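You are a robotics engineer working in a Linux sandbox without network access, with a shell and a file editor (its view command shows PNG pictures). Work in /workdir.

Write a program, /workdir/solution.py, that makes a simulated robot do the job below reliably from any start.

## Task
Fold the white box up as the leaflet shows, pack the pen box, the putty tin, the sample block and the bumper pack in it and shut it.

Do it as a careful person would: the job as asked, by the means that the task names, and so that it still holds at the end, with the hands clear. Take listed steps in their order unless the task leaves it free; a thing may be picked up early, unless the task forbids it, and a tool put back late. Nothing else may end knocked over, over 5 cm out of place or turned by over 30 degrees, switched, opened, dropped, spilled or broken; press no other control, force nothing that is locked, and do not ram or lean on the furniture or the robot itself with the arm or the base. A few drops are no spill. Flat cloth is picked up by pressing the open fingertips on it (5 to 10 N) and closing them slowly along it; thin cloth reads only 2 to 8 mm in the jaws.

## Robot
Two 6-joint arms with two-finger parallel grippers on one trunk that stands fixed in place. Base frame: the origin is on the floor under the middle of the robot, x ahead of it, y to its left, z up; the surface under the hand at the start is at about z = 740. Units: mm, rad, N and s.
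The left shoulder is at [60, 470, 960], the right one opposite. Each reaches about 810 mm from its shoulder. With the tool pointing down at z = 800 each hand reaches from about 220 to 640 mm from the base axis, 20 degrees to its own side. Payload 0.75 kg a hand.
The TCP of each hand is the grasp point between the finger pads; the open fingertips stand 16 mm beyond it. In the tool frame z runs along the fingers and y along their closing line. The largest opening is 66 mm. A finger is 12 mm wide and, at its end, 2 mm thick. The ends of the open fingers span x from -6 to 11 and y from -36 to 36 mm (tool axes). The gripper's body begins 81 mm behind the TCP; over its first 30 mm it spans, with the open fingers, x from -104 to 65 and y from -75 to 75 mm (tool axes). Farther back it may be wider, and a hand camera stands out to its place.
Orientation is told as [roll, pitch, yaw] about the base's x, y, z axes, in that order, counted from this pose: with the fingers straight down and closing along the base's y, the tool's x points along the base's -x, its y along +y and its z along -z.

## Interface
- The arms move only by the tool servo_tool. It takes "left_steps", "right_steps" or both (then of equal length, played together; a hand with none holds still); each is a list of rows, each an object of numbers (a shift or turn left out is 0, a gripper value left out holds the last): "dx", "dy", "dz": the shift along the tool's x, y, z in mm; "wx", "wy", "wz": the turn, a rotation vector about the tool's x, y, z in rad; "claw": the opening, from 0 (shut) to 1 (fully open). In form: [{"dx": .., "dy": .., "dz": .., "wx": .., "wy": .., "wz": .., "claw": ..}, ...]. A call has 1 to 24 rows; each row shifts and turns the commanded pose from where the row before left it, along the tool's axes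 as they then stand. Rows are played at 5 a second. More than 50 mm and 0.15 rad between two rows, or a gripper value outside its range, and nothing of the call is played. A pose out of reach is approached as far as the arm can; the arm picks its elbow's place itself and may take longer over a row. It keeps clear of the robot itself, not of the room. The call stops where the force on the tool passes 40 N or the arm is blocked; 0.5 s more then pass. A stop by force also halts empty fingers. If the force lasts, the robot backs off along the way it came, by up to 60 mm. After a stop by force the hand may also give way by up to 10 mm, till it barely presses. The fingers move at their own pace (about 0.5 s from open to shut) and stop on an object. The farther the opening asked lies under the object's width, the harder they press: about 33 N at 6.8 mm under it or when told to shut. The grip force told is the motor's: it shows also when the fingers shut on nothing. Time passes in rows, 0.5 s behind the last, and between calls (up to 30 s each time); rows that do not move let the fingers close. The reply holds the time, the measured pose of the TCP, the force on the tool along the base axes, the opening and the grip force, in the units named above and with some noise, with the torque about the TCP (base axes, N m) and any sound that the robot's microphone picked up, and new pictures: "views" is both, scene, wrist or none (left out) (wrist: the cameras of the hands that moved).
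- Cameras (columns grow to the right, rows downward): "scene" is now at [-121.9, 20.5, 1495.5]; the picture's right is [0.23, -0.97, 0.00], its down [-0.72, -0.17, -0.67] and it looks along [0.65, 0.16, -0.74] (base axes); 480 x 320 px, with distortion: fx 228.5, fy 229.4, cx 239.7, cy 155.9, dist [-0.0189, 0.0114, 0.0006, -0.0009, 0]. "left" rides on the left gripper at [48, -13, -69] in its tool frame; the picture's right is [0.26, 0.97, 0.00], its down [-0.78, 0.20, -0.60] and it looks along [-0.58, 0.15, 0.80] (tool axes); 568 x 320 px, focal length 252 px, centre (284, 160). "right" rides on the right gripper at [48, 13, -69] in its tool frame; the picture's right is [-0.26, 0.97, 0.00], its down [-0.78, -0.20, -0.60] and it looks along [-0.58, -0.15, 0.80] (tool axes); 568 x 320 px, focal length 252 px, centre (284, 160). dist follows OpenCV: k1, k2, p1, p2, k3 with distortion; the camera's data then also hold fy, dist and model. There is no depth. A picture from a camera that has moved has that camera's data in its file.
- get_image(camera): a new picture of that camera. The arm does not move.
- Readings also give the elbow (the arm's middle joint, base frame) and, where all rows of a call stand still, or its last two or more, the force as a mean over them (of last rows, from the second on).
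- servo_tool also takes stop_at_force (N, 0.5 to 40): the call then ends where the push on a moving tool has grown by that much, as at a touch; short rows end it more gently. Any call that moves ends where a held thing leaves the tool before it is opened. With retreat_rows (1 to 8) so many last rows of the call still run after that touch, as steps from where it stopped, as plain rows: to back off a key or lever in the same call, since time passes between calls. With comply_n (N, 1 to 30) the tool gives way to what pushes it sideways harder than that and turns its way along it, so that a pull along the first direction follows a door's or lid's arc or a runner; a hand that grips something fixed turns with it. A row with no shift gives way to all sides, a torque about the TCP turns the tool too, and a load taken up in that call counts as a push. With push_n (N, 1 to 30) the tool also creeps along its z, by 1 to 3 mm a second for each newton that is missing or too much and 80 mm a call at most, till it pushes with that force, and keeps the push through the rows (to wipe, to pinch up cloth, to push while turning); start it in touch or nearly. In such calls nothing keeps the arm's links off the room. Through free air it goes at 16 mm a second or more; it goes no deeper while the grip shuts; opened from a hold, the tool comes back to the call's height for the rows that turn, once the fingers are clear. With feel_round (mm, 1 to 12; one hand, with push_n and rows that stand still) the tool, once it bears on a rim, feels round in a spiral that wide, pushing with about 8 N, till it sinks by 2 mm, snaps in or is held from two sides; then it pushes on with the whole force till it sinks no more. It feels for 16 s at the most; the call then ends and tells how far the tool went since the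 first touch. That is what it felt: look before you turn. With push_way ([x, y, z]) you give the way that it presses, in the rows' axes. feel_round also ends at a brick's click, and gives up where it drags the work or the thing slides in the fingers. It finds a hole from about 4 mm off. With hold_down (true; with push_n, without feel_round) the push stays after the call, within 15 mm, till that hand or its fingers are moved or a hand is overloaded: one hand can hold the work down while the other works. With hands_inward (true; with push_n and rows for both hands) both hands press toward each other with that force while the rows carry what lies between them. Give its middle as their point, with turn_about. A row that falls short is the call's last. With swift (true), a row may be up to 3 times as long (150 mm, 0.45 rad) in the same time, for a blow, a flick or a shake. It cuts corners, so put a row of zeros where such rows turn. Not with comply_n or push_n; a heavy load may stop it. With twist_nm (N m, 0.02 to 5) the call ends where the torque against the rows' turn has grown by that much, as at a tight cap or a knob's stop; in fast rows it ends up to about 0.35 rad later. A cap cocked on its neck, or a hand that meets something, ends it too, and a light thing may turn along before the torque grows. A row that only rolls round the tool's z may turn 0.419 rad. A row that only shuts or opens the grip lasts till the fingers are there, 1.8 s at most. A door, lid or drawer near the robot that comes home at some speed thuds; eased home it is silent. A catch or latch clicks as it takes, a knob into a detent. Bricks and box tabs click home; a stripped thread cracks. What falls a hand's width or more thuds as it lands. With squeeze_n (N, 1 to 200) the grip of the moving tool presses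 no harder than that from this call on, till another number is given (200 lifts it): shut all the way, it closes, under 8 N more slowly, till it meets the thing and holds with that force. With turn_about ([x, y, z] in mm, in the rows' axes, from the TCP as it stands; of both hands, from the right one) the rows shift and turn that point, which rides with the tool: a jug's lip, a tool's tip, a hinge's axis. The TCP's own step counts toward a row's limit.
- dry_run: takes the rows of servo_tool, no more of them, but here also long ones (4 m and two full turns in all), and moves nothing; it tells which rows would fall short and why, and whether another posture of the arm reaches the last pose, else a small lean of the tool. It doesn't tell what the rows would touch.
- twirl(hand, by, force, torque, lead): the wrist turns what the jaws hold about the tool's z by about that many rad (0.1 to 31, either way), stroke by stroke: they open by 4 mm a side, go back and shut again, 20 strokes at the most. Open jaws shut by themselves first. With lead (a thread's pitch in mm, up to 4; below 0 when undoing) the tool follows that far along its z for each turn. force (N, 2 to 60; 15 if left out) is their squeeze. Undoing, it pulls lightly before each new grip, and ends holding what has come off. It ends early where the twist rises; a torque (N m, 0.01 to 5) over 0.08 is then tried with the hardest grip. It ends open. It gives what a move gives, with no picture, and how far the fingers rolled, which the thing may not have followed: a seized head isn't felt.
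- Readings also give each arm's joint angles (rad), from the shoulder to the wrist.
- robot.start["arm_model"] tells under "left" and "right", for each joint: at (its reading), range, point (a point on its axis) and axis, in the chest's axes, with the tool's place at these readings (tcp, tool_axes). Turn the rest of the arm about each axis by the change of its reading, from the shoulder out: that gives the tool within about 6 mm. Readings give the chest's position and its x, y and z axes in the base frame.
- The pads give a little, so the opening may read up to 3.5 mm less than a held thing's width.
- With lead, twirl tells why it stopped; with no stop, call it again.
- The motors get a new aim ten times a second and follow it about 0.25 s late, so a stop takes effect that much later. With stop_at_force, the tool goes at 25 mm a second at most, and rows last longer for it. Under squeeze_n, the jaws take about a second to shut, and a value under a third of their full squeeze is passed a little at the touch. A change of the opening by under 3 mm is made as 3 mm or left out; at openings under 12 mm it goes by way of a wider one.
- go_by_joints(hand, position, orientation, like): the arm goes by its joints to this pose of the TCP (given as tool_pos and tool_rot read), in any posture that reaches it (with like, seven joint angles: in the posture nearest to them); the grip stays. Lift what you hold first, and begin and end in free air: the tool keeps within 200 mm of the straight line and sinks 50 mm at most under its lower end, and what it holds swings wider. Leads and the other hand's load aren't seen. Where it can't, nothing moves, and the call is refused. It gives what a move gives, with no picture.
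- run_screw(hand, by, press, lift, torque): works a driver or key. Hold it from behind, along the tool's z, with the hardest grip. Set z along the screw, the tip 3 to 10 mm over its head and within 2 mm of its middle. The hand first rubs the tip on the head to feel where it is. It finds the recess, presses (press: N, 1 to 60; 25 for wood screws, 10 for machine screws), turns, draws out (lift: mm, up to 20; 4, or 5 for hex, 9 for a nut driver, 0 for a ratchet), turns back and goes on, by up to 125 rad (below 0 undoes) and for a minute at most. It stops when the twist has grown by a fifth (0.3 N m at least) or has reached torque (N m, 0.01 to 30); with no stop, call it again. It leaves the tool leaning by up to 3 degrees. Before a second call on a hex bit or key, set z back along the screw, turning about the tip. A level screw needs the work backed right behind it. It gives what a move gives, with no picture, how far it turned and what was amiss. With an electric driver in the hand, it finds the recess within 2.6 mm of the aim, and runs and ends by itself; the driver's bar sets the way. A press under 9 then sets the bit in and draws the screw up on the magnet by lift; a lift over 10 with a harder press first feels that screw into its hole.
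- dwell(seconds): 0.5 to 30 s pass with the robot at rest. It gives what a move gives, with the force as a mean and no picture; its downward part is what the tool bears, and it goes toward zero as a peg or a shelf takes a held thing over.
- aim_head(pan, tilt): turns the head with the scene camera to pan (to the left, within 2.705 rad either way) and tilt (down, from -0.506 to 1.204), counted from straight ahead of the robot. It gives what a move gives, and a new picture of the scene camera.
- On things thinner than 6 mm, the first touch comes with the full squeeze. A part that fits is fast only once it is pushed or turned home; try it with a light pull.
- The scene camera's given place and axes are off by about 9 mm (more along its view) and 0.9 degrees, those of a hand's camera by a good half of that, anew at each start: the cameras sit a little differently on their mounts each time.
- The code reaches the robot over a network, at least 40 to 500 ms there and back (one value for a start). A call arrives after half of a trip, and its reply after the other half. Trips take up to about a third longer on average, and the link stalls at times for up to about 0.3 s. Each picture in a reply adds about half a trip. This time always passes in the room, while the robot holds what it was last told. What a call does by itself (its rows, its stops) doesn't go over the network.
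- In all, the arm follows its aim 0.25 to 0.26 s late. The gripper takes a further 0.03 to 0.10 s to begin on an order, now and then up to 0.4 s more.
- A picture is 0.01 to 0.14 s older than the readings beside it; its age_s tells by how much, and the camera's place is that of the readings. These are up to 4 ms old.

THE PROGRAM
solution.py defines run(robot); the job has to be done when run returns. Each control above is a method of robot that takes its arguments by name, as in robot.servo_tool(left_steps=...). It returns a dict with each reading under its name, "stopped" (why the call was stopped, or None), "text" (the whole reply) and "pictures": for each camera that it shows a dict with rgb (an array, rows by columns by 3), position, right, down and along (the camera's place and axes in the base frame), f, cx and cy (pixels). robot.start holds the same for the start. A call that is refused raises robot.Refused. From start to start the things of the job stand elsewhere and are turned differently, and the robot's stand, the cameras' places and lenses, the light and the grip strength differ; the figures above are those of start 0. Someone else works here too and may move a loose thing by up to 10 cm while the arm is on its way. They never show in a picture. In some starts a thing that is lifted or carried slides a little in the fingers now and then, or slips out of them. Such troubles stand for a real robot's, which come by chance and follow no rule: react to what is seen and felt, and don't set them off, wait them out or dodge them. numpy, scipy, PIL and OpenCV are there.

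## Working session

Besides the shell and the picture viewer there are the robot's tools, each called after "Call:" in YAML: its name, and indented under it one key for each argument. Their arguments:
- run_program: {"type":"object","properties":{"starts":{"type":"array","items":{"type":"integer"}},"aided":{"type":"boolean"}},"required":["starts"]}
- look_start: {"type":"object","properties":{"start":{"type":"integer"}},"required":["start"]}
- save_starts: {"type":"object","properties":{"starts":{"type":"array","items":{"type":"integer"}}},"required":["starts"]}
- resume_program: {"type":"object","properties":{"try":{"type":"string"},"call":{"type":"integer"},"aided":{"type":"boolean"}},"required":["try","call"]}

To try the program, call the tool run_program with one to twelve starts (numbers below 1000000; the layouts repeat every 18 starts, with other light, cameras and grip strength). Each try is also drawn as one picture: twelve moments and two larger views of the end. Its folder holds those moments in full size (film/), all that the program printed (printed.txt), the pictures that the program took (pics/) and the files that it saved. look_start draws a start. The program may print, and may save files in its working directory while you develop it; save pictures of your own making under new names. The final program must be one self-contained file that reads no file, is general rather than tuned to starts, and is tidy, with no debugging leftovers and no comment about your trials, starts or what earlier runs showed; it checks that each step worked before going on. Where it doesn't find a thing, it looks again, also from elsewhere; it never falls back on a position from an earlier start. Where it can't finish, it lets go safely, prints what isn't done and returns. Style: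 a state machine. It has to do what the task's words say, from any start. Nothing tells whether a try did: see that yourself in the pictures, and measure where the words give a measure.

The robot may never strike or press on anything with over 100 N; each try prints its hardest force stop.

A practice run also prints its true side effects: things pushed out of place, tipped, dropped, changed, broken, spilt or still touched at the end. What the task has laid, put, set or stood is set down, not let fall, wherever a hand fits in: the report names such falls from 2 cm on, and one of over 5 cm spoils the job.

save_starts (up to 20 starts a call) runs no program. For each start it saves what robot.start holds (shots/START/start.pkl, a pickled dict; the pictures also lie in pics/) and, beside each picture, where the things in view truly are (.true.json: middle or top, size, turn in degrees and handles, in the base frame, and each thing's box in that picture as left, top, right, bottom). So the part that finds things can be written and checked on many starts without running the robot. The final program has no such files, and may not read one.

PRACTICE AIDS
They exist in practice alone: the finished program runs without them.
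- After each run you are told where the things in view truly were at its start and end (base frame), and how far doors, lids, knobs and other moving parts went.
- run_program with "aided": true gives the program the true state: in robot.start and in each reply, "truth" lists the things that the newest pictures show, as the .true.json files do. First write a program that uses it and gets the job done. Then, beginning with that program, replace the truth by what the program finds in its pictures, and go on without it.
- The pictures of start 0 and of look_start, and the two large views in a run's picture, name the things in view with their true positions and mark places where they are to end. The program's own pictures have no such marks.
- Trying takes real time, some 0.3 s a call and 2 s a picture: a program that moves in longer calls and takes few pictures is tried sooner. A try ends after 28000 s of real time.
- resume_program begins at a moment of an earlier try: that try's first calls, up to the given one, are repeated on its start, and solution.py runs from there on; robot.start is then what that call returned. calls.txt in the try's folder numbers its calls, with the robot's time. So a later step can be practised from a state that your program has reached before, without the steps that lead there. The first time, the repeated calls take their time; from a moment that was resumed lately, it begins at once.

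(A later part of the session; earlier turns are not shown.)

```bash
cd /workdir; ls; wc -l src/* dev/*; cat src/10_geometry.py src/20_rig.py
```

```text
dev
old
pics
runs
shots
solution.py
src
start0
   210 src/10_geometry.py
   184 src/20_rig.py
   113 src/30_box.py
    33 src/35_things.py
   201 src/40_vision.py
   161 src/50_planning.py
    84 src/60_job.py
   189 src/65_folds.py
   430 src/70_states.py
   125 src/75_packing.py
    35 src/80_main.py
    17 dev/aided.py
    56 dev/anvil.py
    12 dev/build.py
    13 dev/clamp.py
    62 dev/close.py
    55 dev/diag.py
    57 dev/dry.py
    62 dev/e.py
     5 dev/e2.py
     3 dev/fit0.pkl
    52 dev/fit0.py
   490 dev/fit1.pkl
    73 dev/fit1.py
    39 dev/fit2.py
    32 dev/fit3.py
    50 dev/fit4.py
    27 dev/fitk.py
    21 dev/fitk2.py
    23 dev/fitk3.py
   106 dev/harness.py
    13 dev/kin_check.py
     1 dev/last.sh
    49 dev/lib0.py
    37 dev/lib1.py
    68 dev/lib2.py
     7 dev/load.py
     3 dev/log.sh
    42 dev/off.py
    25 dev/plot.py
    35 dev/pry.py
     4 dev/rec.py
    22 dev/roof.py
    20 dev/show.py
    52 dev/shut.py
     9 dev/sub.py
     2 dev/sum.sh
    15 dev/t1.py
    19 dev/t2.py
    22 dev/t3.py
    18 dev/t4.py
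    21 dev/t5.py
     9 dev/tops.py
    31 dev/twist.py
    39 dev/wings.py
  3583 total
"""Fold the white box, pack the four things in it and shut it."""
import collections
import contextlib
import dataclasses
import itertools

import cv2
import numpy as np
from scipy.spatial.transform import Rotation

# ---------------------------------------------------------------- geometry

TABLE = 740.0
UP = np.array([0.0, 0.0, 1.0])
SLACK = np.zeros(3)
DOWNWARD = np.diag([-1.0, 1.0, -1.0])
rad, deg, norm = np.radians, np.degrees, np.linalg.norm


class Trouble(Exception):
    """A step could not be done."""


class Stopped(Trouble):
    """The robot ended a move early."""


def vec(*values):
    return np.array(values, float)


def unit(v):
    v = np.asarray(v, float)
    return v / (norm(v, axis=-1, keepdims=True) + 1e-12)


def wrap(angle):
    return (angle + np.pi) % (2 * np.pi) - np.pi


def rot_y(angle):
    c, s = np.cos(angle), np.sin(angle)
    return np.array([[c, 0, s], [0, 1, 0], [-s, 0, c]])


def rot_z(angle):
    c, s = np.cos(angle), np.sin(angle)
    return np.array([[c, -s, 0], [s, c, 0], [0, 0, 1]])


def turn(w):
    """The rotation matrix of a rotation vector."""
    angle = np.sqrt(w[0] ** 2 + w[1] ** 2 + w[2] ** 2) + 1e-12
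    k = np.array([[0, -w[2], w[1]], [w[2], 0, -w[0]], [-w[1], w[0], 0]]) / angle
    return np.eye(3) + np.sin(angle) * k + (1 - np.cos(angle)) * k @ k


def rotvec(matrix):
    return Rotation.from_matrix(matrix).as_rotvec()


def frame(z, y):
    """Axes with this z, and a y as near to the given one as it can be."""
    z = unit(z)
    y = unit(y - z * np.dot(y, z))
    return np.column_stack([np.cross(y, z), y, z])


class Pose:
    """A rigid motion: calling it moves points, @ chains two."""

    def __init__(self, p=(0, 0, 0), R=np.eye(3)):
        self.p, self.R = np.asarray(p, float), R

    def __call__(self, points):
        return np.asarray(points, float) @ self.R.T + self.p

    def __matmul__(self, other):
        return Pose(self.R @ other.p + self.p, self.R @ other.R)

    def back(self, points):
        return (np.asarray(points, float) - self.p) @ self.R

    def inverse(self):
        return Pose(-self.p @ self.R, self.R.T)

    def shifted(self, by):
        return Pose(self.p + by, self.R)

    def toward(self, other, part):
        return Pose(self.p + part * (other.p - self.p), self.R @ turn(part * rotvec(self.R.T @ other.R)))


def about(pivot, w):
    """The turn by the rotation vector w about a point."""
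    R = turn(w)
    return Pose(pivot - R @ pivot, R)


# ---------------------------------------------------------------- the arms' build

SIDE = {"left": 1.0, "right": -1.0}
SHOULDER = {hand: vec(60, 470 * side, 960) for hand, side in SIDE.items()}
UPPER_ARM, FOREARM, HAND = vec(59.5, 0, 300), 300.05, 199.75
JOINT_LOW = vec(-3.0, -1.78, 0.33, -3.0, -1.79, -2.97)
JOINT_HIGH = vec(3.0, 1.20, 3.05, 3.0, 2.15, 2.97)
JAW = 66.0


def links(hand, q):
    """The elbow, the wrist and the tool's pose at these joint angles."""
    s = -SIDE[hand]
    R = rot_z(s * q[0]) @ rot_y(q[1])
    elbow = SHOULDER[hand] + R @ UPPER_ARM
    R = R @ rot_y(q[2])
    wrist = elbow + R[:, 2] * FOREARM
    R = R @ rot_z(s * q[3]) @ rot_y(q[4]) @ rot_z(s * q[5])
    return elbow, wrist, Pose(wrist + R[:, 2] * HAND, R)


def forward(hand, q):
    return links(hand, q)[2]


def postures(hand, pose):
    """The joint angles, wrist bent down and wrist bent up, that give a pose; none if it is too far."""
    s = -SIDE[hand]
    wrist = pose.p - pose.R[:, 2] * HAND - SHOULDER[hand]
    upper, kink = norm(UPPER_ARM), np.arctan2(UPPER_ARM[0], UPPER_ARM[2])
    cosine = (wrist @ wrist - upper ** 2 - FOREARM ** 2) / (2 * upper * FOREARM)
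    if abs(cosine) > 1:
        return []
    bend, waist = np.arccos(cosine), np.arctan2(wrist[1], wrist[0])
    lean = (np.arctan2(np.hypot(wrist[0], wrist[1]), wrist[2]) - kink
            - np.arctan2(FOREARM * np.sin(bend), upper + FOREARM * cosine))
    M = (rot_z(waist) @ rot_y(lean + bend + kink)).T @ pose.R
    return [vec(s * waist, lean, bend + kink, s * np.arctan2(k * M[1, 2], k * M[0, 2]),
                k * np.arccos(np.clip(M[2, 2], -1, 1)), s * np.arctan2(k * M[2, 1], -k * M[2, 0])) for k in (1, -1)]


def posture(hand, pose):
    return (postures(hand, pose) or [None])[0]


def nearest_posture(hand, pose, near):
    found = postures(hand, pose)
    return min(found, key=lambda q: abs(wrap(q - near)).sum()) if found else None


def in_range(q):
    return q is not None and bool((q > JOINT_LOW).all() and (q < JOINT_HIGH).all())


def gravity_load(q):
    """The torque of the arm's weight on each joint, in N m."""
    slope = q[1] + q[2]
    elbow = 3.44 * np.sin(slope) + 0.68 * (np.sin(slope) * np.cos(q[4]) + np.cos(slope) * np.sin(q[4]) * np.cos(q[3]))
    return vec(0, 6.1 * np.sin(q[1] + 0.166) + elbow, elbow, -0.68 * np.sin(slope) * np.sin(q[4]) * np.sin(q[3]),
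               0.68 * (np.cos(slope) * np.sin(q[4]) + np.sin(slope) * np.cos(q[4]) * np.cos(q[3])), 0)


def levers(hand, q):
    """For each joint, how far the fingertips go as it turns, in metres a radian."""
    tips = np.array([forward(hand, q + step)(fingertip()) for step in np.eye(7, 6) * 1e-4])
    return (tips[:6] - tips[6]) * 10


def fingertip(opening=0.0, side=0.0):
    """The middle of a finger's end in the tool's frame."""
    return vec(3.8, side * opening / 2, 15.9)


def low_corner(R, opening=0.0, side=0.0, normal=UP):
    """The corner of a finger's end that first meets a face with this normal when the tool has these axes."""
    x, y, _ = normal @ R
    across = np.clip(side - 2 * np.clip(10 * y, -1, 1), side - 1, side + 1) if side else -np.clip(20 * y, -2, 2)
    return fingertip(opening, side) + vec(-5 * np.clip(10 * x, -1, 1), 1.3 * across, 0)


@dataclasses.dataclass
class Key:
    """A moment of a stroke: the tool's pose, the jaws' opening, the fingertips' push and the box as it is then.

    What is None stays as it was."""
    pose: Pose
    opening: float = None
    push: np.ndarray = None
    box: object = None

    def but(self, **changes):
        return dataclasses.replace(self, **changes)

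    def shifted(self, by):
        return self.but(pose=self.pose.shifted(by))

    def drawn(self, by):
        """Drawn back along the fingers."""
        return self.shifted(-by * self.pose.R[:, 2])


def tip_at(point, R, tip=fingertip(), opening=None, **more):
    """The key that puts a point of the hand at a place. Mirrored axes give the mirrored stroke."""
    return Key(Pose(point - R @ tip, R * (1, np.sign(np.linalg.det(R)), 1)), opening, **more)


def leaning(hand, point, out, sideways=0.0, roll=0.0, swing=0.0):
    """Tool axes at a point, from angles in degrees: fingers down, leaning away from the shoulder and sideways."""
    away, s = point - SHOULDER[hand], SIDE[hand]
    return (rot_z(np.arctan2(away[1], away[0]) - s * rad(swing)) @ turn(rad(vec(s * sideways, -out, 0)))
            @ DOWNWARD @ rot_z(s * rad(roll)))


# ---------------------------------------------------------------- moving the arms

JOINT_PLAY = vec(4.6, 4.7, 7.8, 2.7, 1.8, 5.2) / 1000
PLAY_BY_LOAD = vec(0, 1.16, 0, 0, 0, 0) / 1000
JOINT_DROOP = vec(0, 2.9, 2.86, 13, 10, 0) / 1000
JOINT_STIFFNESS = vec(72, 275, 215, 72, 100, 22)


def rows_for(change):
    """How many rows a change of push needs: the arms are soft, so the command has far to go."""
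    return int(norm(change * (1, 1, 0.4)) / 4) + 1


class Arm:
    """One arm: where it is wanted, what it was told, and how its readings differ from the truth."""

    def __init__(self, rig, name):
        self.rig, self.name = rig, name
        self.errors = np.zeros(14)    # six joint offsets, two sags, the camera's shift and turn on its mount
        self.jaws = self.opening()    # the opening that was asked
        self.load = None
        self.forget(self.read_pose())

    def forget(self, told):
        """Begin anew from where the arm stands."""
        self.told = told
        self.q = self.drive = self.joints()
        self.lead = np.zeros(6)       # which way each joint last went
        self.push = SLACK             # the force that the fingertips are to press with
        self.holding = None           # the spot of the box that they hold down

    def read_pose(self):
        reply = self.rig.reply
        R = Rotation.from_euler("xyz", reply[self.name + "_tool_rot"]).as_matrix() @ DOWNWARD
        return Pose(reply[self.name + "_tool_pos"], R)

    def read_joints(self):
        return np.delete(self.rig.reply[self.name + "_joint angles"], 2)

    def opening(self):
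        return self.rig.reply[self.name + "_opening"]

    def force(self):
        return np.array(self.rig.reply[self.name + "_ft_force"])

    def offsets(self, q, errors=None):
        errors = self.errors if errors is None else errors
        return errors[:6] + vec(0, errors[6] / 10, errors[7] / 4, 0, 0, 0) * gravity_load(q)

    def joints(self):
        q = self.read_joints()
        return q + self.offsets(q)

    def pose(self):
        """Where the tool is."""
        return forward(self.name, self.joints())

    def aim(self):
        """Where the tool is wanted."""
        return forward(self.name, self.q)

    def key(self, **changes):
        return Key(self.aim(), **changes)

    def lag(self):
        """How far the fingertips are short of where they are wanted."""
        return self.aim()(fingertip()) - self.pose()(fingertip())

    def stiffness(self):
        """The force at the fingertips for each millimetre that they are held back."""
        lever = levers(self.name, self.q)
        return np.linalg.inv(1000 * lever.T @ (lever / JOINT_STIFFNESS[:, None]))

    def rows_to(self, q):
        """The row or two that take the arm to these true joint angles, with friction and droop made up for."""
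        load = gravity_load(q)
        drive = q + levers(self.name, q) @ self.push / JOINT_STIFFNESS if self.push.any() else q
        self.lead = np.clip(self.lead + (drive - self.drive) / 0.001, -1, 1)
        self.q, self.drive = q, drive
        goal = forward(self.name, drive - self.offsets(q) - JOINT_DROOP * load
                       + (JOINT_PLAY + PLAY_BY_LOAD * abs(load)) * self.lead)
        count = int(max(norm(goal.p - self.told.p) / 48, norm(rotvec(self.told.R.T @ goal.R)) / 0.145)) + 1
        rows = []
        for left in range(count, 0, -1):
            step = self.told.inverse() @ self.told.toward(goal, 1 / left)
            shift, w = step.p.round(1), rotvec(step.R).round(3)
            self.told = self.told @ Pose(shift, turn(w))
            rows.append(dict(zip(("dx", "dy", "dz", "wx", "wy", "wz"), map(float, [*shift, *w]))))
        return rows

    def line_to(self, pose, step, q):
        """Joint angles along a straight line from a posture to a pose."""
        here, path = forward(self.name, q), []
        count = int(max(norm(pose.p - here.p), 250 * norm(rotvec(here.R.T @ pose.R))) / step) + 1
        for i in range(1, count + 1):
            before, q = q, nearest_posture(self.name, here.toward(pose, i / count), q)
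            if not in_range(q) or abs(q - before).max() > 0.7:
                raise Trouble(f"the {self.name} hand can't reach")
            path.append(q)
        return path

    def swing(self, goal, start=None):
        """Joint angles on the direct way to a posture."""
        start = self.q if start is None else start
        marks = [forward(self.name, q) for q in np.linspace(start, goal, 9)]
        longest = max(max(norm(a.p - b.p) / 32, norm(rotvec(a.R.T @ b.R)) / 0.11) for a, b in zip(marks, marks[1:]))
        return list(np.linspace(start, goal, int(max(8 * longest, abs(goal - start).max() / 0.2)) + 2)[1:])


class Rig:
    """The robot with its two arms and its newest readings."""

    def __init__(self, robot):
        self.robot, self.reply = robot, robot.start
        self.arms = {name: Arm(self, name) for name in SIDE}

    def call(self, control, **arguments):
        reply = getattr(self.robot, control)(**arguments)
        if "time" in reply:
            self.reply = reply
        return reply

    def anchor(self, arm, pose):
        """Go to an absolute pose in free air, so that the commanded pose is known exactly."""
        self.call("go_by_joints", hand=arm.name, position=pose.p.tolist(),
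                  orientation=Rotation.from_matrix(pose.R @ DOWNWARD).as_euler("xyz").tolist(),
                  like=list(self.reply[arm.name + "_joint angles"]))
        arm.forget(pose)

    def play(self, arm, track, **how):
        """Play rows, each with its joint angles, its push and its opening."""
        track = collections.deque(track)
        while track:
            rows = []
            while track and len(rows) < 22:
                q, arm.push, opening = track.popleft()
                rows += arm.rows_to(q)
                if opening is not None and opening != arm.jaws:
                    arm.jaws, rows[-1]["claw"] = opening, float(np.clip(opening / JAW, 0, 1))
            stopped = self.call("servo_tool", **{arm.name + "_steps": rows}, **how)["stopped"]
            if stopped:
                arm.forget(arm.read_pose())
                arm.jaws = arm.opening()
                raise Stopped(stopped)

    def follow(self, arm, *keys, step=8.0, **how):
        """Move through keys in one go; the push and the opening change evenly from each to the next."""
        track = [(arm.q, arm.push, arm.jaws)]
        for key in keys:
            q, push, opening = track[-1]
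            more_push = SLACK if key.push is None else key.push - push
            more_opening = 0.0 if key.opening is None else key.opening - opening
            leg = arm.line_to(key.pose, step, q)
            leg += [leg[-1]] * (rows_for(more_push) - len(leg))
            stages = max(1, abs(more_opening) // 4)    # the jaws can't make smaller steps
            for i, q in enumerate(leg, 1):
                part = i / len(leg)
                track.append((q, push + part * more_push, opening + more_opening * np.ceil(part * stages) / stages))
        self.play(arm, track[1:], **how)

    def work(self, arm, *keys, most):
        """Go from key to key against a load, pushing the harder the more the last step fell short."""
        for key in keys:
            push = arm.push + 0.6 * arm.stiffness() @ arm.lag()
            self.follow(arm, key.but(push=push * min(1, most / (norm(push) + 1e-9))), step=12)

    def press(self, arm, force):
        """Bear down with a force, as the arm feels it."""
        for _ in range(3):
            change = np.clip(arm.force()[2] - force, -6, 10) * UP
            if norm(change) < 2.5:
                return
            arm.push = arm.push + change
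            arm.drive = arm.drive + levers(arm.name, arm.q) @ change / JOINT_STIFFNESS
            self.follow(arm, arm.key())

    def grip(self, arm, opening, squeeze=200):
        """Move only the jaws."""
        self.play(arm, [(arm.q, arm.push, opening)] * 4, squeeze_n=squeeze)

    def wait(self, seconds):
        self.call("dwell", seconds=seconds)
```

```bash
cd /workdir; cat src/30_box.py src/35_things.py src/50_planning.py src/60_job.py
```

```text
# ---------------------------------------------------------------- the box

CARD = 741.2


def mirrored(half):
    return half + [(-x, y) for x, y in half[::-1]]


def box_panels():
    """Each panel's parent, crease point, crease axis and outline on the flat blank (y toward the lid)."""
    panels = {
        "base": (None, (0, 0), (1, 0), mirrored([(91.5, -96.5), (91.5, 96.5)])),
        "front": ("base", (0, -96.5), (-1, 0), mirrored([(93.8, -145.6), (93.8, -96.5)])),
        "rim": ("front", (0, -145.6), (-1, 0), mirrored([(89.3, -152.3), (89.3, -145.6)])),
        "inner": ("rim", (0, -152.3), (-1, 0), mirrored([(86.8, -197.6), (89.3, -152.3)])),
        "back": ("base", (0, 96.5), (1, 0), mirrored([(90.7, 96.5), (90.7, 145.8)])),
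        "lid": ("back", (0, 145.8), (1, 0), mirrored([(87.3, 145.8), (87.3, 328.4)])),
        "flap": ("lid", (0, 328.4), (1, 0), mirrored([(82.2, 328.4), (71, 369)])),
    }
    for s, which in ((1, "far "), (-1, "near ")):
        def sided(points):
            return [(s * x, y) for x, y in points[::s]]
        side = which + "side"
        panels[side] = ("base", (s * 91.5, 0), (0, -s), sided([(91.5, -93), (141, -93), (141, 93), (91.5, 93)]))
        panels[which + "front ear"] = (side, (s * 117, -93), (-1, 0), sided(
            [(95.3, -93), (95.3, -151.5), (129, -151.5), (139, -132), (139, -93)]))
        panels[which + "back ear"] = (side, (s * 117, 93), (1, 0), sided(
            [(93.5, 93), (139, 93), (138.5, 128.3), (127.8, 148.4), (93.5, 148.4)]))
        panels[which + "wing"] = ("lid", (s * 87.5, 237), (0, -s), sided(
            [(87.5, 150.8), (97, 154), (107, 163), (117, 177), (126.6, 196.4), (126.5, 305.7), (87.5, 321)]))
    return {name: (parent, vec(*pivot, 0), vec(*axis, 0), np.array([(x, y, 0.0) for x, y in outline]))
            for name, (parent, pivot, axis, outline) in panels.items()}


PANELS = box_panels()
CREASES = [name for name in PANELS if name != "base"]


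class Box:
    """Where the box lies, whether its lid is to the left (side 1) or right (-1), and its creases' angles in degrees."""

    def __init__(self, place, side, angles=None):
        self.place, self.side = np.array(place, float), side
        self.angles = dict.fromkeys(CREASES, 0.0)
        self.angles.update(angles or {})

    def pose(self):
        return Pose((*self.place[:2], CARD), rot_z(self.place[2]) * (1, self.side, 1))

    def folded(self, angles):
        return Box(self.place, self.side, {**self.angles, **angles})

    def moved(self, place):
        return Box(place, self.side, self.angles)

    def frames(self):
        """For each panel, the motion that takes the flat blank's points to where they are."""
        frames = {"base": self.pose()}
        for name in CREASES:
            parent, pivot, axis, _ = PANELS[name]
            frames[name] = frames[parent] @ about(pivot, axis * rad(self.angles[name]))
        return frames

    def crease(self, name):
        """Axes on a panel's crease: x toward its parent, y along the crease, z off the parent's inner face."""
        parent, pivot, axis, _ = PANELS[name]
        return self.frames()[parent] @ Pose(pivot, frame(UP, axis))


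def inside_by(outline, points):
    """How far points lie within a convex outline that runs anticlockwise; negative outside."""
    along = unit(np.roll(outline, -1, 0) - outline)[:, :2]
    inward = along[:, ::-1] * (-1, 1)
    return (points[..., :2] @ inward.T - (outline[:, :2] * inward).sum(1)).min(-1)


def cut_edges():
    """Points along the blank's cut edges: panel, place, direction, and the free width beside each."""
    runs = []
    for name, (_, _, _, outline) in PANELS.items():
        runs += [(name, a, b, None) for a, b in zip(outline, np.roll(outline, -1, 0))]
    for x in (-69, 32.5):
        runs += [("base", vec(x, -86, 0), vec(x + 36.5, -86, 0), 4.5),
                 ("base", vec(x + 36.5, -90.5, 0), vec(x, -90.5, 0), 4.5)]
    found = []
    for name, a, b, gap in runs:
        along = unit(b - a)
        count = max(1, round(norm(b - a) / 5))
        for i in range(count):
            point = a + (b - a) * (i + 0.5) / count
            if point[1] < -197 and 34 < abs(point[0]) < 68:
                point[1] = -200.4
            beside = point + np.outer(np.arange(0.7, 30), np.cross(along, UP))
            covered = np.any([inside_by(panel[3], beside) > -0.2 for panel in PANELS.values()], 0)
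            free = gap or (float(covered.argmax()) if covered.any() else 99.0)
            if free > 0:
                found.append((name, point, along, free))
    return [np.array(column) for column in zip(*found)]


EDGE_PANEL, EDGE_POINT, EDGE_ALONG, EDGE_FREE = cut_edges()
EDGES_OF = {name: np.flatnonzero(EDGE_PANEL == name) for name in PANELS}


def placed(frames, flat=EDGE_POINT):
    """Where points that belong to the cut edges are."""
    points = np.empty_like(flat)
    for name, rows in EDGES_OF.items():
        points[rows] = frames[name](flat[rows])
    return points


# ---------------------------------------------------------------- the things

SIZES = {"sample block": vec(75, 45, 19), "bumper pack": vec(60, 40, 20),
         "pen box": vec(115, 20, 20), "putty tin": vec(50, 50, 20)}


class Thing:
    """One of the things to pack. Its pose is that of its middle, with x along its length."""

    def __init__(self, name, pose):
        self.name, self.pose, self.size = name, pose, SIZES[name]
        self.round = name == "putty tin"

    def distance(self, points):
        return norm(np.maximum(abs(self.pose.back(points)) - self.size / 2, 0), axis=-1)

    def rim(self, level=1.0):
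        """Points round its top (level 1) or its foot (level -1), anticlockwise."""
        if self.round:
            flat = np.array([(np.cos(a), np.sin(a)) for a in rad(np.arange(0, 360, 15))])
        else:
            flat = vec((1, 1), (-1, 1), (-1, -1), (1, -1))
        return self.pose(np.column_stack([flat, np.full(len(flat), level)]) * self.size / 2)

    def balls(self):
        length, width, _ = self.size
        return np.array([(*self.pose((x, 0, 0)), 0.7 * width) for x in np.linspace(-1, 1, 5) * (length - width) / 2])


def lying(name, x, y, yaw, floor=TABLE):
    return Thing(name, Pose((x, y, floor + SIZES[name][2] / 2), rot_z(yaw)))


# ---------------------------------------------------------------- keeping clear

HAND_BALLS = np.array([(0, y, -93, 21) for y in (-58, -30, 0, 30, 58)] + [
    (0, 0, -130, 34), (0, 0, -170, 34), (0, 0, -200, 40), (-83, 0, -114, 31), (-48, 0, -120, 20), (52, 0, -74, 20)],
    float)
FINGER_BALLS = np.array([(3.8, 1, 11, 4), (3, 4, 2, 6.5), (2, 7, -10, 11), (1, 11, -28, 16), (0, 12, -55, 20)])
FINGERS = 2 * len(FINGER_BALLS)
DECK_FRONT, DECK_TOP = 165.0, 840.0


def arm_balls(arm, q, opening):
    """Balls that cover an arm and its load, fingers first: their middles and radii."""
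    elbow, wrist, tool = links(arm.name, q)
    finger = FINGER_BALLS + (0, opening / 2, 0, 0)
    balls = np.vstack([finger, finger * (1, -1, 1, 1), HAND_BALLS] + ([arm.load.balls()] if arm.load else []))
    return np.vstack([tool(balls[:, :3]), np.linspace(wrist, elbow, 7)[1:]]), np.r_[balls[:, 3], [38.0] * 6]


class Obstacles:
    """What an arm must keep off: table, deck, leaflet, the other arm, the box and the things."""

    def __init__(self, arm, opening, other, box, leaflet, things):
        self.arm, self.opening, self.leaflet, self.things = arm, opening, leaflet, things
        self.other = arm_balls(other, other.q, other.jaws)
        self.frames = box.frames() if box else {}

    def gaps(self, q, opening=None, folded=None):
        """Each ball's distance from the table, from the box and the things, and from all the rest."""
        middles, radii = arm_balls(self.arm, q, self.opening if opening is None else opening)
        rest = (norm(middles[:, None] - self.other[0], axis=2) - self.other[1]).min(1)
        rest = np.minimum(rest, np.maximum(middles[:, 0] - DECK_FRONT, middles[:, 2] - DECK_TOP))
        if self.leaflet:
            local = self.leaflet.back(middles)
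            beside = np.maximum(abs(local[:, 1]) - 200, local[:, 2] - 280)
            rest = np.minimum(rest, np.maximum(0.2 * local[:, 2] - local[:, 0], beside))
        work = np.full(len(radii), 1e3)
        for name, placing in (folded.frames() if folded else self.frames).items():
            local = placing.back(middles)
            work = np.minimum(work, np.hypot(local[:, 2], np.minimum(inside_by(PANELS[name][3], local), 0)))
        for thing in self.things:
            work = np.minimum(work, thing.distance(middles))
        return middles[:, 2] - TABLE - radii, work - radii, rest - radii

    def room(self, q):
        table, work, rest = self.gaps(q)
        return min(table.min() - 20, work.min(), rest.min())

    def ease(self, keys):
        """How well the arm can pass through these keys: 1 with room to spare, under 0 not at all."""
        worst, before = 1.0 if keys else -9.0, None
        for key in keys:
            q = posture(self.arm.name, key.pose)
            if not in_range(q) or (before is not None and abs(q - before).max() > 1.5):
                return -9.0
            table, work, rest = self.gaps(q, key.opening, key.box)
            worst = min(worst, (q[2] - 0.4) / 0.35, (q[4] - 0.12) / 0.25, (2.97 - abs(q[5])) / 0.3,
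                        table[FINGERS:].min() / 20, (work[FINGERS:].min() + 3) / 15, rest.min() / 25)
            before = q
            if worst < 0:
                break
        return worst

    def route(self, goal, start=None):
        """A clear joint path to a posture: direct if it can be, else by way of one or two others."""
        arm = self.arm
        start = arm.q if start is None else start
        ends = [(forward(arm.name, q).p, self.room(q)) for q in (start, goal)]

        def leg(a, b):
            path = arm.swing(b, a)
            for q in np.linspace(a, b, 2 * len(path) + 1)[1:]:
                place = forward(arm.name, q).p
                if self.room(q) < min([18.0] + [room - 1 + 0.15 * norm(place - p) for p, room in ends]):
                    return None
            return path

        direct = leg(start, goal)
        if direct:
            return direct
        chance = np.random.default_rng(0)
        outs, ins = [], []
        for attempt in range(300):
            scatter = min(1.0, attempt / 60)
            part = (0, 1, 0.5)[attempt % 3] if attempt < 18 else chance.uniform()
            via = (start + part * (goal - start) + scatter * chance.normal(size=6) * (0.3, 0.2, 0.3, 0.4, 0.3, 0.4)
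                   - vec(0, 0.08 + 0.07 * (attempt // 3 % 6), 0, 0, 0, 0))
            if not in_range(via):
                continue
            out, into = leg(start, via), leg(via, goal)
            if out and into:
                return out + into
            for other, rest in (ins if out else outs if into else [])[-4:]:
                link = leg(via, other) if out else leg(other, via)
                if link:
                    return out + link + rest if out else rest + link + into
            if out or into:
                (outs if out else ins).append((via, out or into))
        raise Trouble(f"no clear way for the {arm.name} arm")


def survey_postures(arm, box, obstacles):
    """Postures from which the hand's camera sees the flat blank so that its pictures tell the arm's errors."""
    chance = np.random.default_rng(1)
    points, along = box.pose()(EDGE_POINT[EDGE_FREE > 9]), EDGE_ALONG[EDGE_FREE > 9] @ box.pose().R.T
    mount, known, chosen = camera_mount(arm.name), np.eye(14), []

    def camera(q, errors):
        return forward(arm.name, q + arm.offsets(q, errors)) @ mount @ nudge(errors[8:])

    def information(q):
        eye = camera(q, np.zeros(14))
        local = eye.back(points)
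        u, v = (local[:, :2] / np.maximum(local[:, 2:], 1)).T
        seen = (abs(u) < 1.0) & (abs(v) < 0.55) & ((v < -0.25) | (abs(u) < 0.25))
        if seen.sum() < 50:
            return np.zeros((14, 14))
        normals = unit(np.cross(local[seen], along[seen] @ eye.R))
        J = np.hstack([normals, np.cross(local[seen], normals)]) * 250 / norm(local[seen], axis=1)[:, None]
        steps = [eye.inverse() @ camera(q, errors) for errors in np.diag(ARM_ERRORS)]
        K = np.array([np.r_[step.p, step.R[2, 1], step.R[0, 2], step.R[1, 0]] for step in steps]).T
        doubt = np.linalg.inv(0.3 * J.T @ J + 1e-6 * np.eye(6)) + np.diag([0.3] * 3 + [4e-6] * 3)
        return K.T @ np.linalg.solve(doubt, K)

    for roll in (0, 52, 97, 137, 23, -52, -97, -137):
        candidates = []
        for _ in range(1500):
            place = box.pose()(chance.uniform((-170, -260, 65), (140, 380, 170)))
            R = leaning(arm.name, place, *chance.uniform((-17, -34, roll - 17), (46, 34, roll + 17)))
            q = posture(arm.name, Pose(place, R))
            if in_range(q) and q[4] > 0.35 and abs(q[3]) < 1.3 and q[2] > 0.5 and obstacles.room(q) > 30:
                candidates.append((q, information(q)))
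                if len(candidates) == 50:
                    break
        if candidates:
            q, gained = max(candidates, key=lambda c: np.linalg.slogdet(known + c[1])[1])
            known = known + gained
            chosen.append(q)
    return chosen


def viewpoint(arm, spot, obstacles, distance, avoid=()):
    """The nearest posture from which the hand's camera looks down on a spot, past the other arm."""
    mount, ray, found = camera_mount(arm.name), unit(vec(0, -0.17, 1)), []
    middles, radii = obstacles.other
    for out, sideways, roll in itertools.product((-20, -8, 4, 16), (-20, 0, 20), range(-135, 136, 45)):
        R = leaning(arm.name, spot, out, sideways, roll)
        way = R @ mount.R @ ray
        q = posture(arm.name, Pose(spot - distance * way - R @ mount.p, R))
        if way[2] < -0.7 and in_range(q) and q[2] > 0.5 and q[4] > 0.3:
            nearest = spot - way * np.clip((spot - middles) @ way, 0, distance)[:, None]
            sight = (norm(middles - nearest, axis=1) - radii).min()
            alike = sum(max(0.0, 1.5 - norm(q - other)) for other in avoid)
            found.append((norm((q - arm.q) * (2, 2, 1, 0.5, 0.5, 0.4)) + max(0.0, 70 - sight) / 25 + 3 * alike, q))
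    for _, q in sorted(found, key=lambda pair: pair[0]):
        if obstacles.room(q) > 25:
            return q
    if distance > 380:
        raise Trouble(f"the {arm.name} hand has no place to look from")
    return viewpoint(arm, spot, obstacles, distance + 50, avoid)


# ---------------------------------------------------------------- the workplace

class Job:
    """The robot, what it knows of the table, and the moves that all steps share."""

    def __init__(self, robot):
        self.rig = Rig(robot)
        self.arms = list(self.rig.arms.values())
        self.head_errors = np.zeros(6)
        self.box = self.leaflet = self.station = None
        self.things = {}

    def hands(self):
        """The arm at the box's front and the arm at its lid."""
        return self.arms[::-self.box.side]

    def other(self, arm):
        return self.arms[arm is self.arms[0]]

    def obstacles(self, arm, opening=JAW):
        return Obstacles(arm, opening, self.other(arm), self.box, self.leaflet, list(self.things.values()))

    def view(self, arm=None):
        name = arm.name if arm else "scene"
        return View(self.rig.call("get_image", camera=name)["pictures"][name], arm, self.head_errors)

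    def travel(self, arm, q, opening=JAW):
        """Go to a posture through free air."""
        self.release(arm)
        for _ in range(3):
            self.rig.play(arm, [(via, SLACK, opening) for via in self.obstacles(arm, opening).route(q) + [q]])
            if norm(arm.lag()) < 7 and norm(rotvec(arm.pose().R.T @ arm.aim().R)) < rad(2):
                return
            self.rig.anchor(arm, arm.read_pose())
        raise Trouble(f"the {arm.name} hand doesn't get to where it is sent")

    def rest(self, arm):
        self.travel(arm, posture(arm.name, REST[arm.name]))

    def best(self, arm, stroke, *choices):
        """The first of the options that lets the arm do a stroke with ease, else the easiest."""
        obstacles, best = self.obstacles(arm), (0.0, None)
        for option in itertools.product(*choices):
            ease = obstacles.ease(stroke(*option))
            if ease > best[0] + 0.02:
                best = (ease, option)
            if ease >= 1:
                break
        if best[1] is None:
            raise Trouble(f"the {arm.name} hand has no room")
        return best[1]

    def plan(self, arm, stroke, *choices):
        return stroke(*self.best(arm, stroke, *choices))

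    def approach(self, arm, key, way=25 * UP):
        self.travel(arm, posture(arm.name, key.pose.shifted(way)), key.opening)
        self.rig.follow(arm, key.but(push=SLACK))

    def leave(self, arm, by=45 * UP):
        arm.holding = None
        self.rig.follow(arm, arm.key(push=SLACK), arm.key().shifted(by), step=12)

    def release(self, arm):
        if arm.holding:
            self.leave(arm, 75 * UP)

    def look(self, *creases, arm=None, at=(0, 0, 20)):
        """Measure where the box is and how far these creases are folded. An arm that is given goes to look."""
        if arm:
            self.release(arm)
            self.travel(arm, viewpoint(arm, self.box.pose()(at), self.obstacles(arm), 270))
        self.box = track([self.view(each) for each in [None] + self.arms], self.box, creases)
        return self.box.angles


REST = {hand: Pose((300, 480 * side, 1000), DOWNWARD) for hand, side in SIDE.items()}


def require(condition, complaint):
    if not condition:
        raise Trouble(complaint)
```

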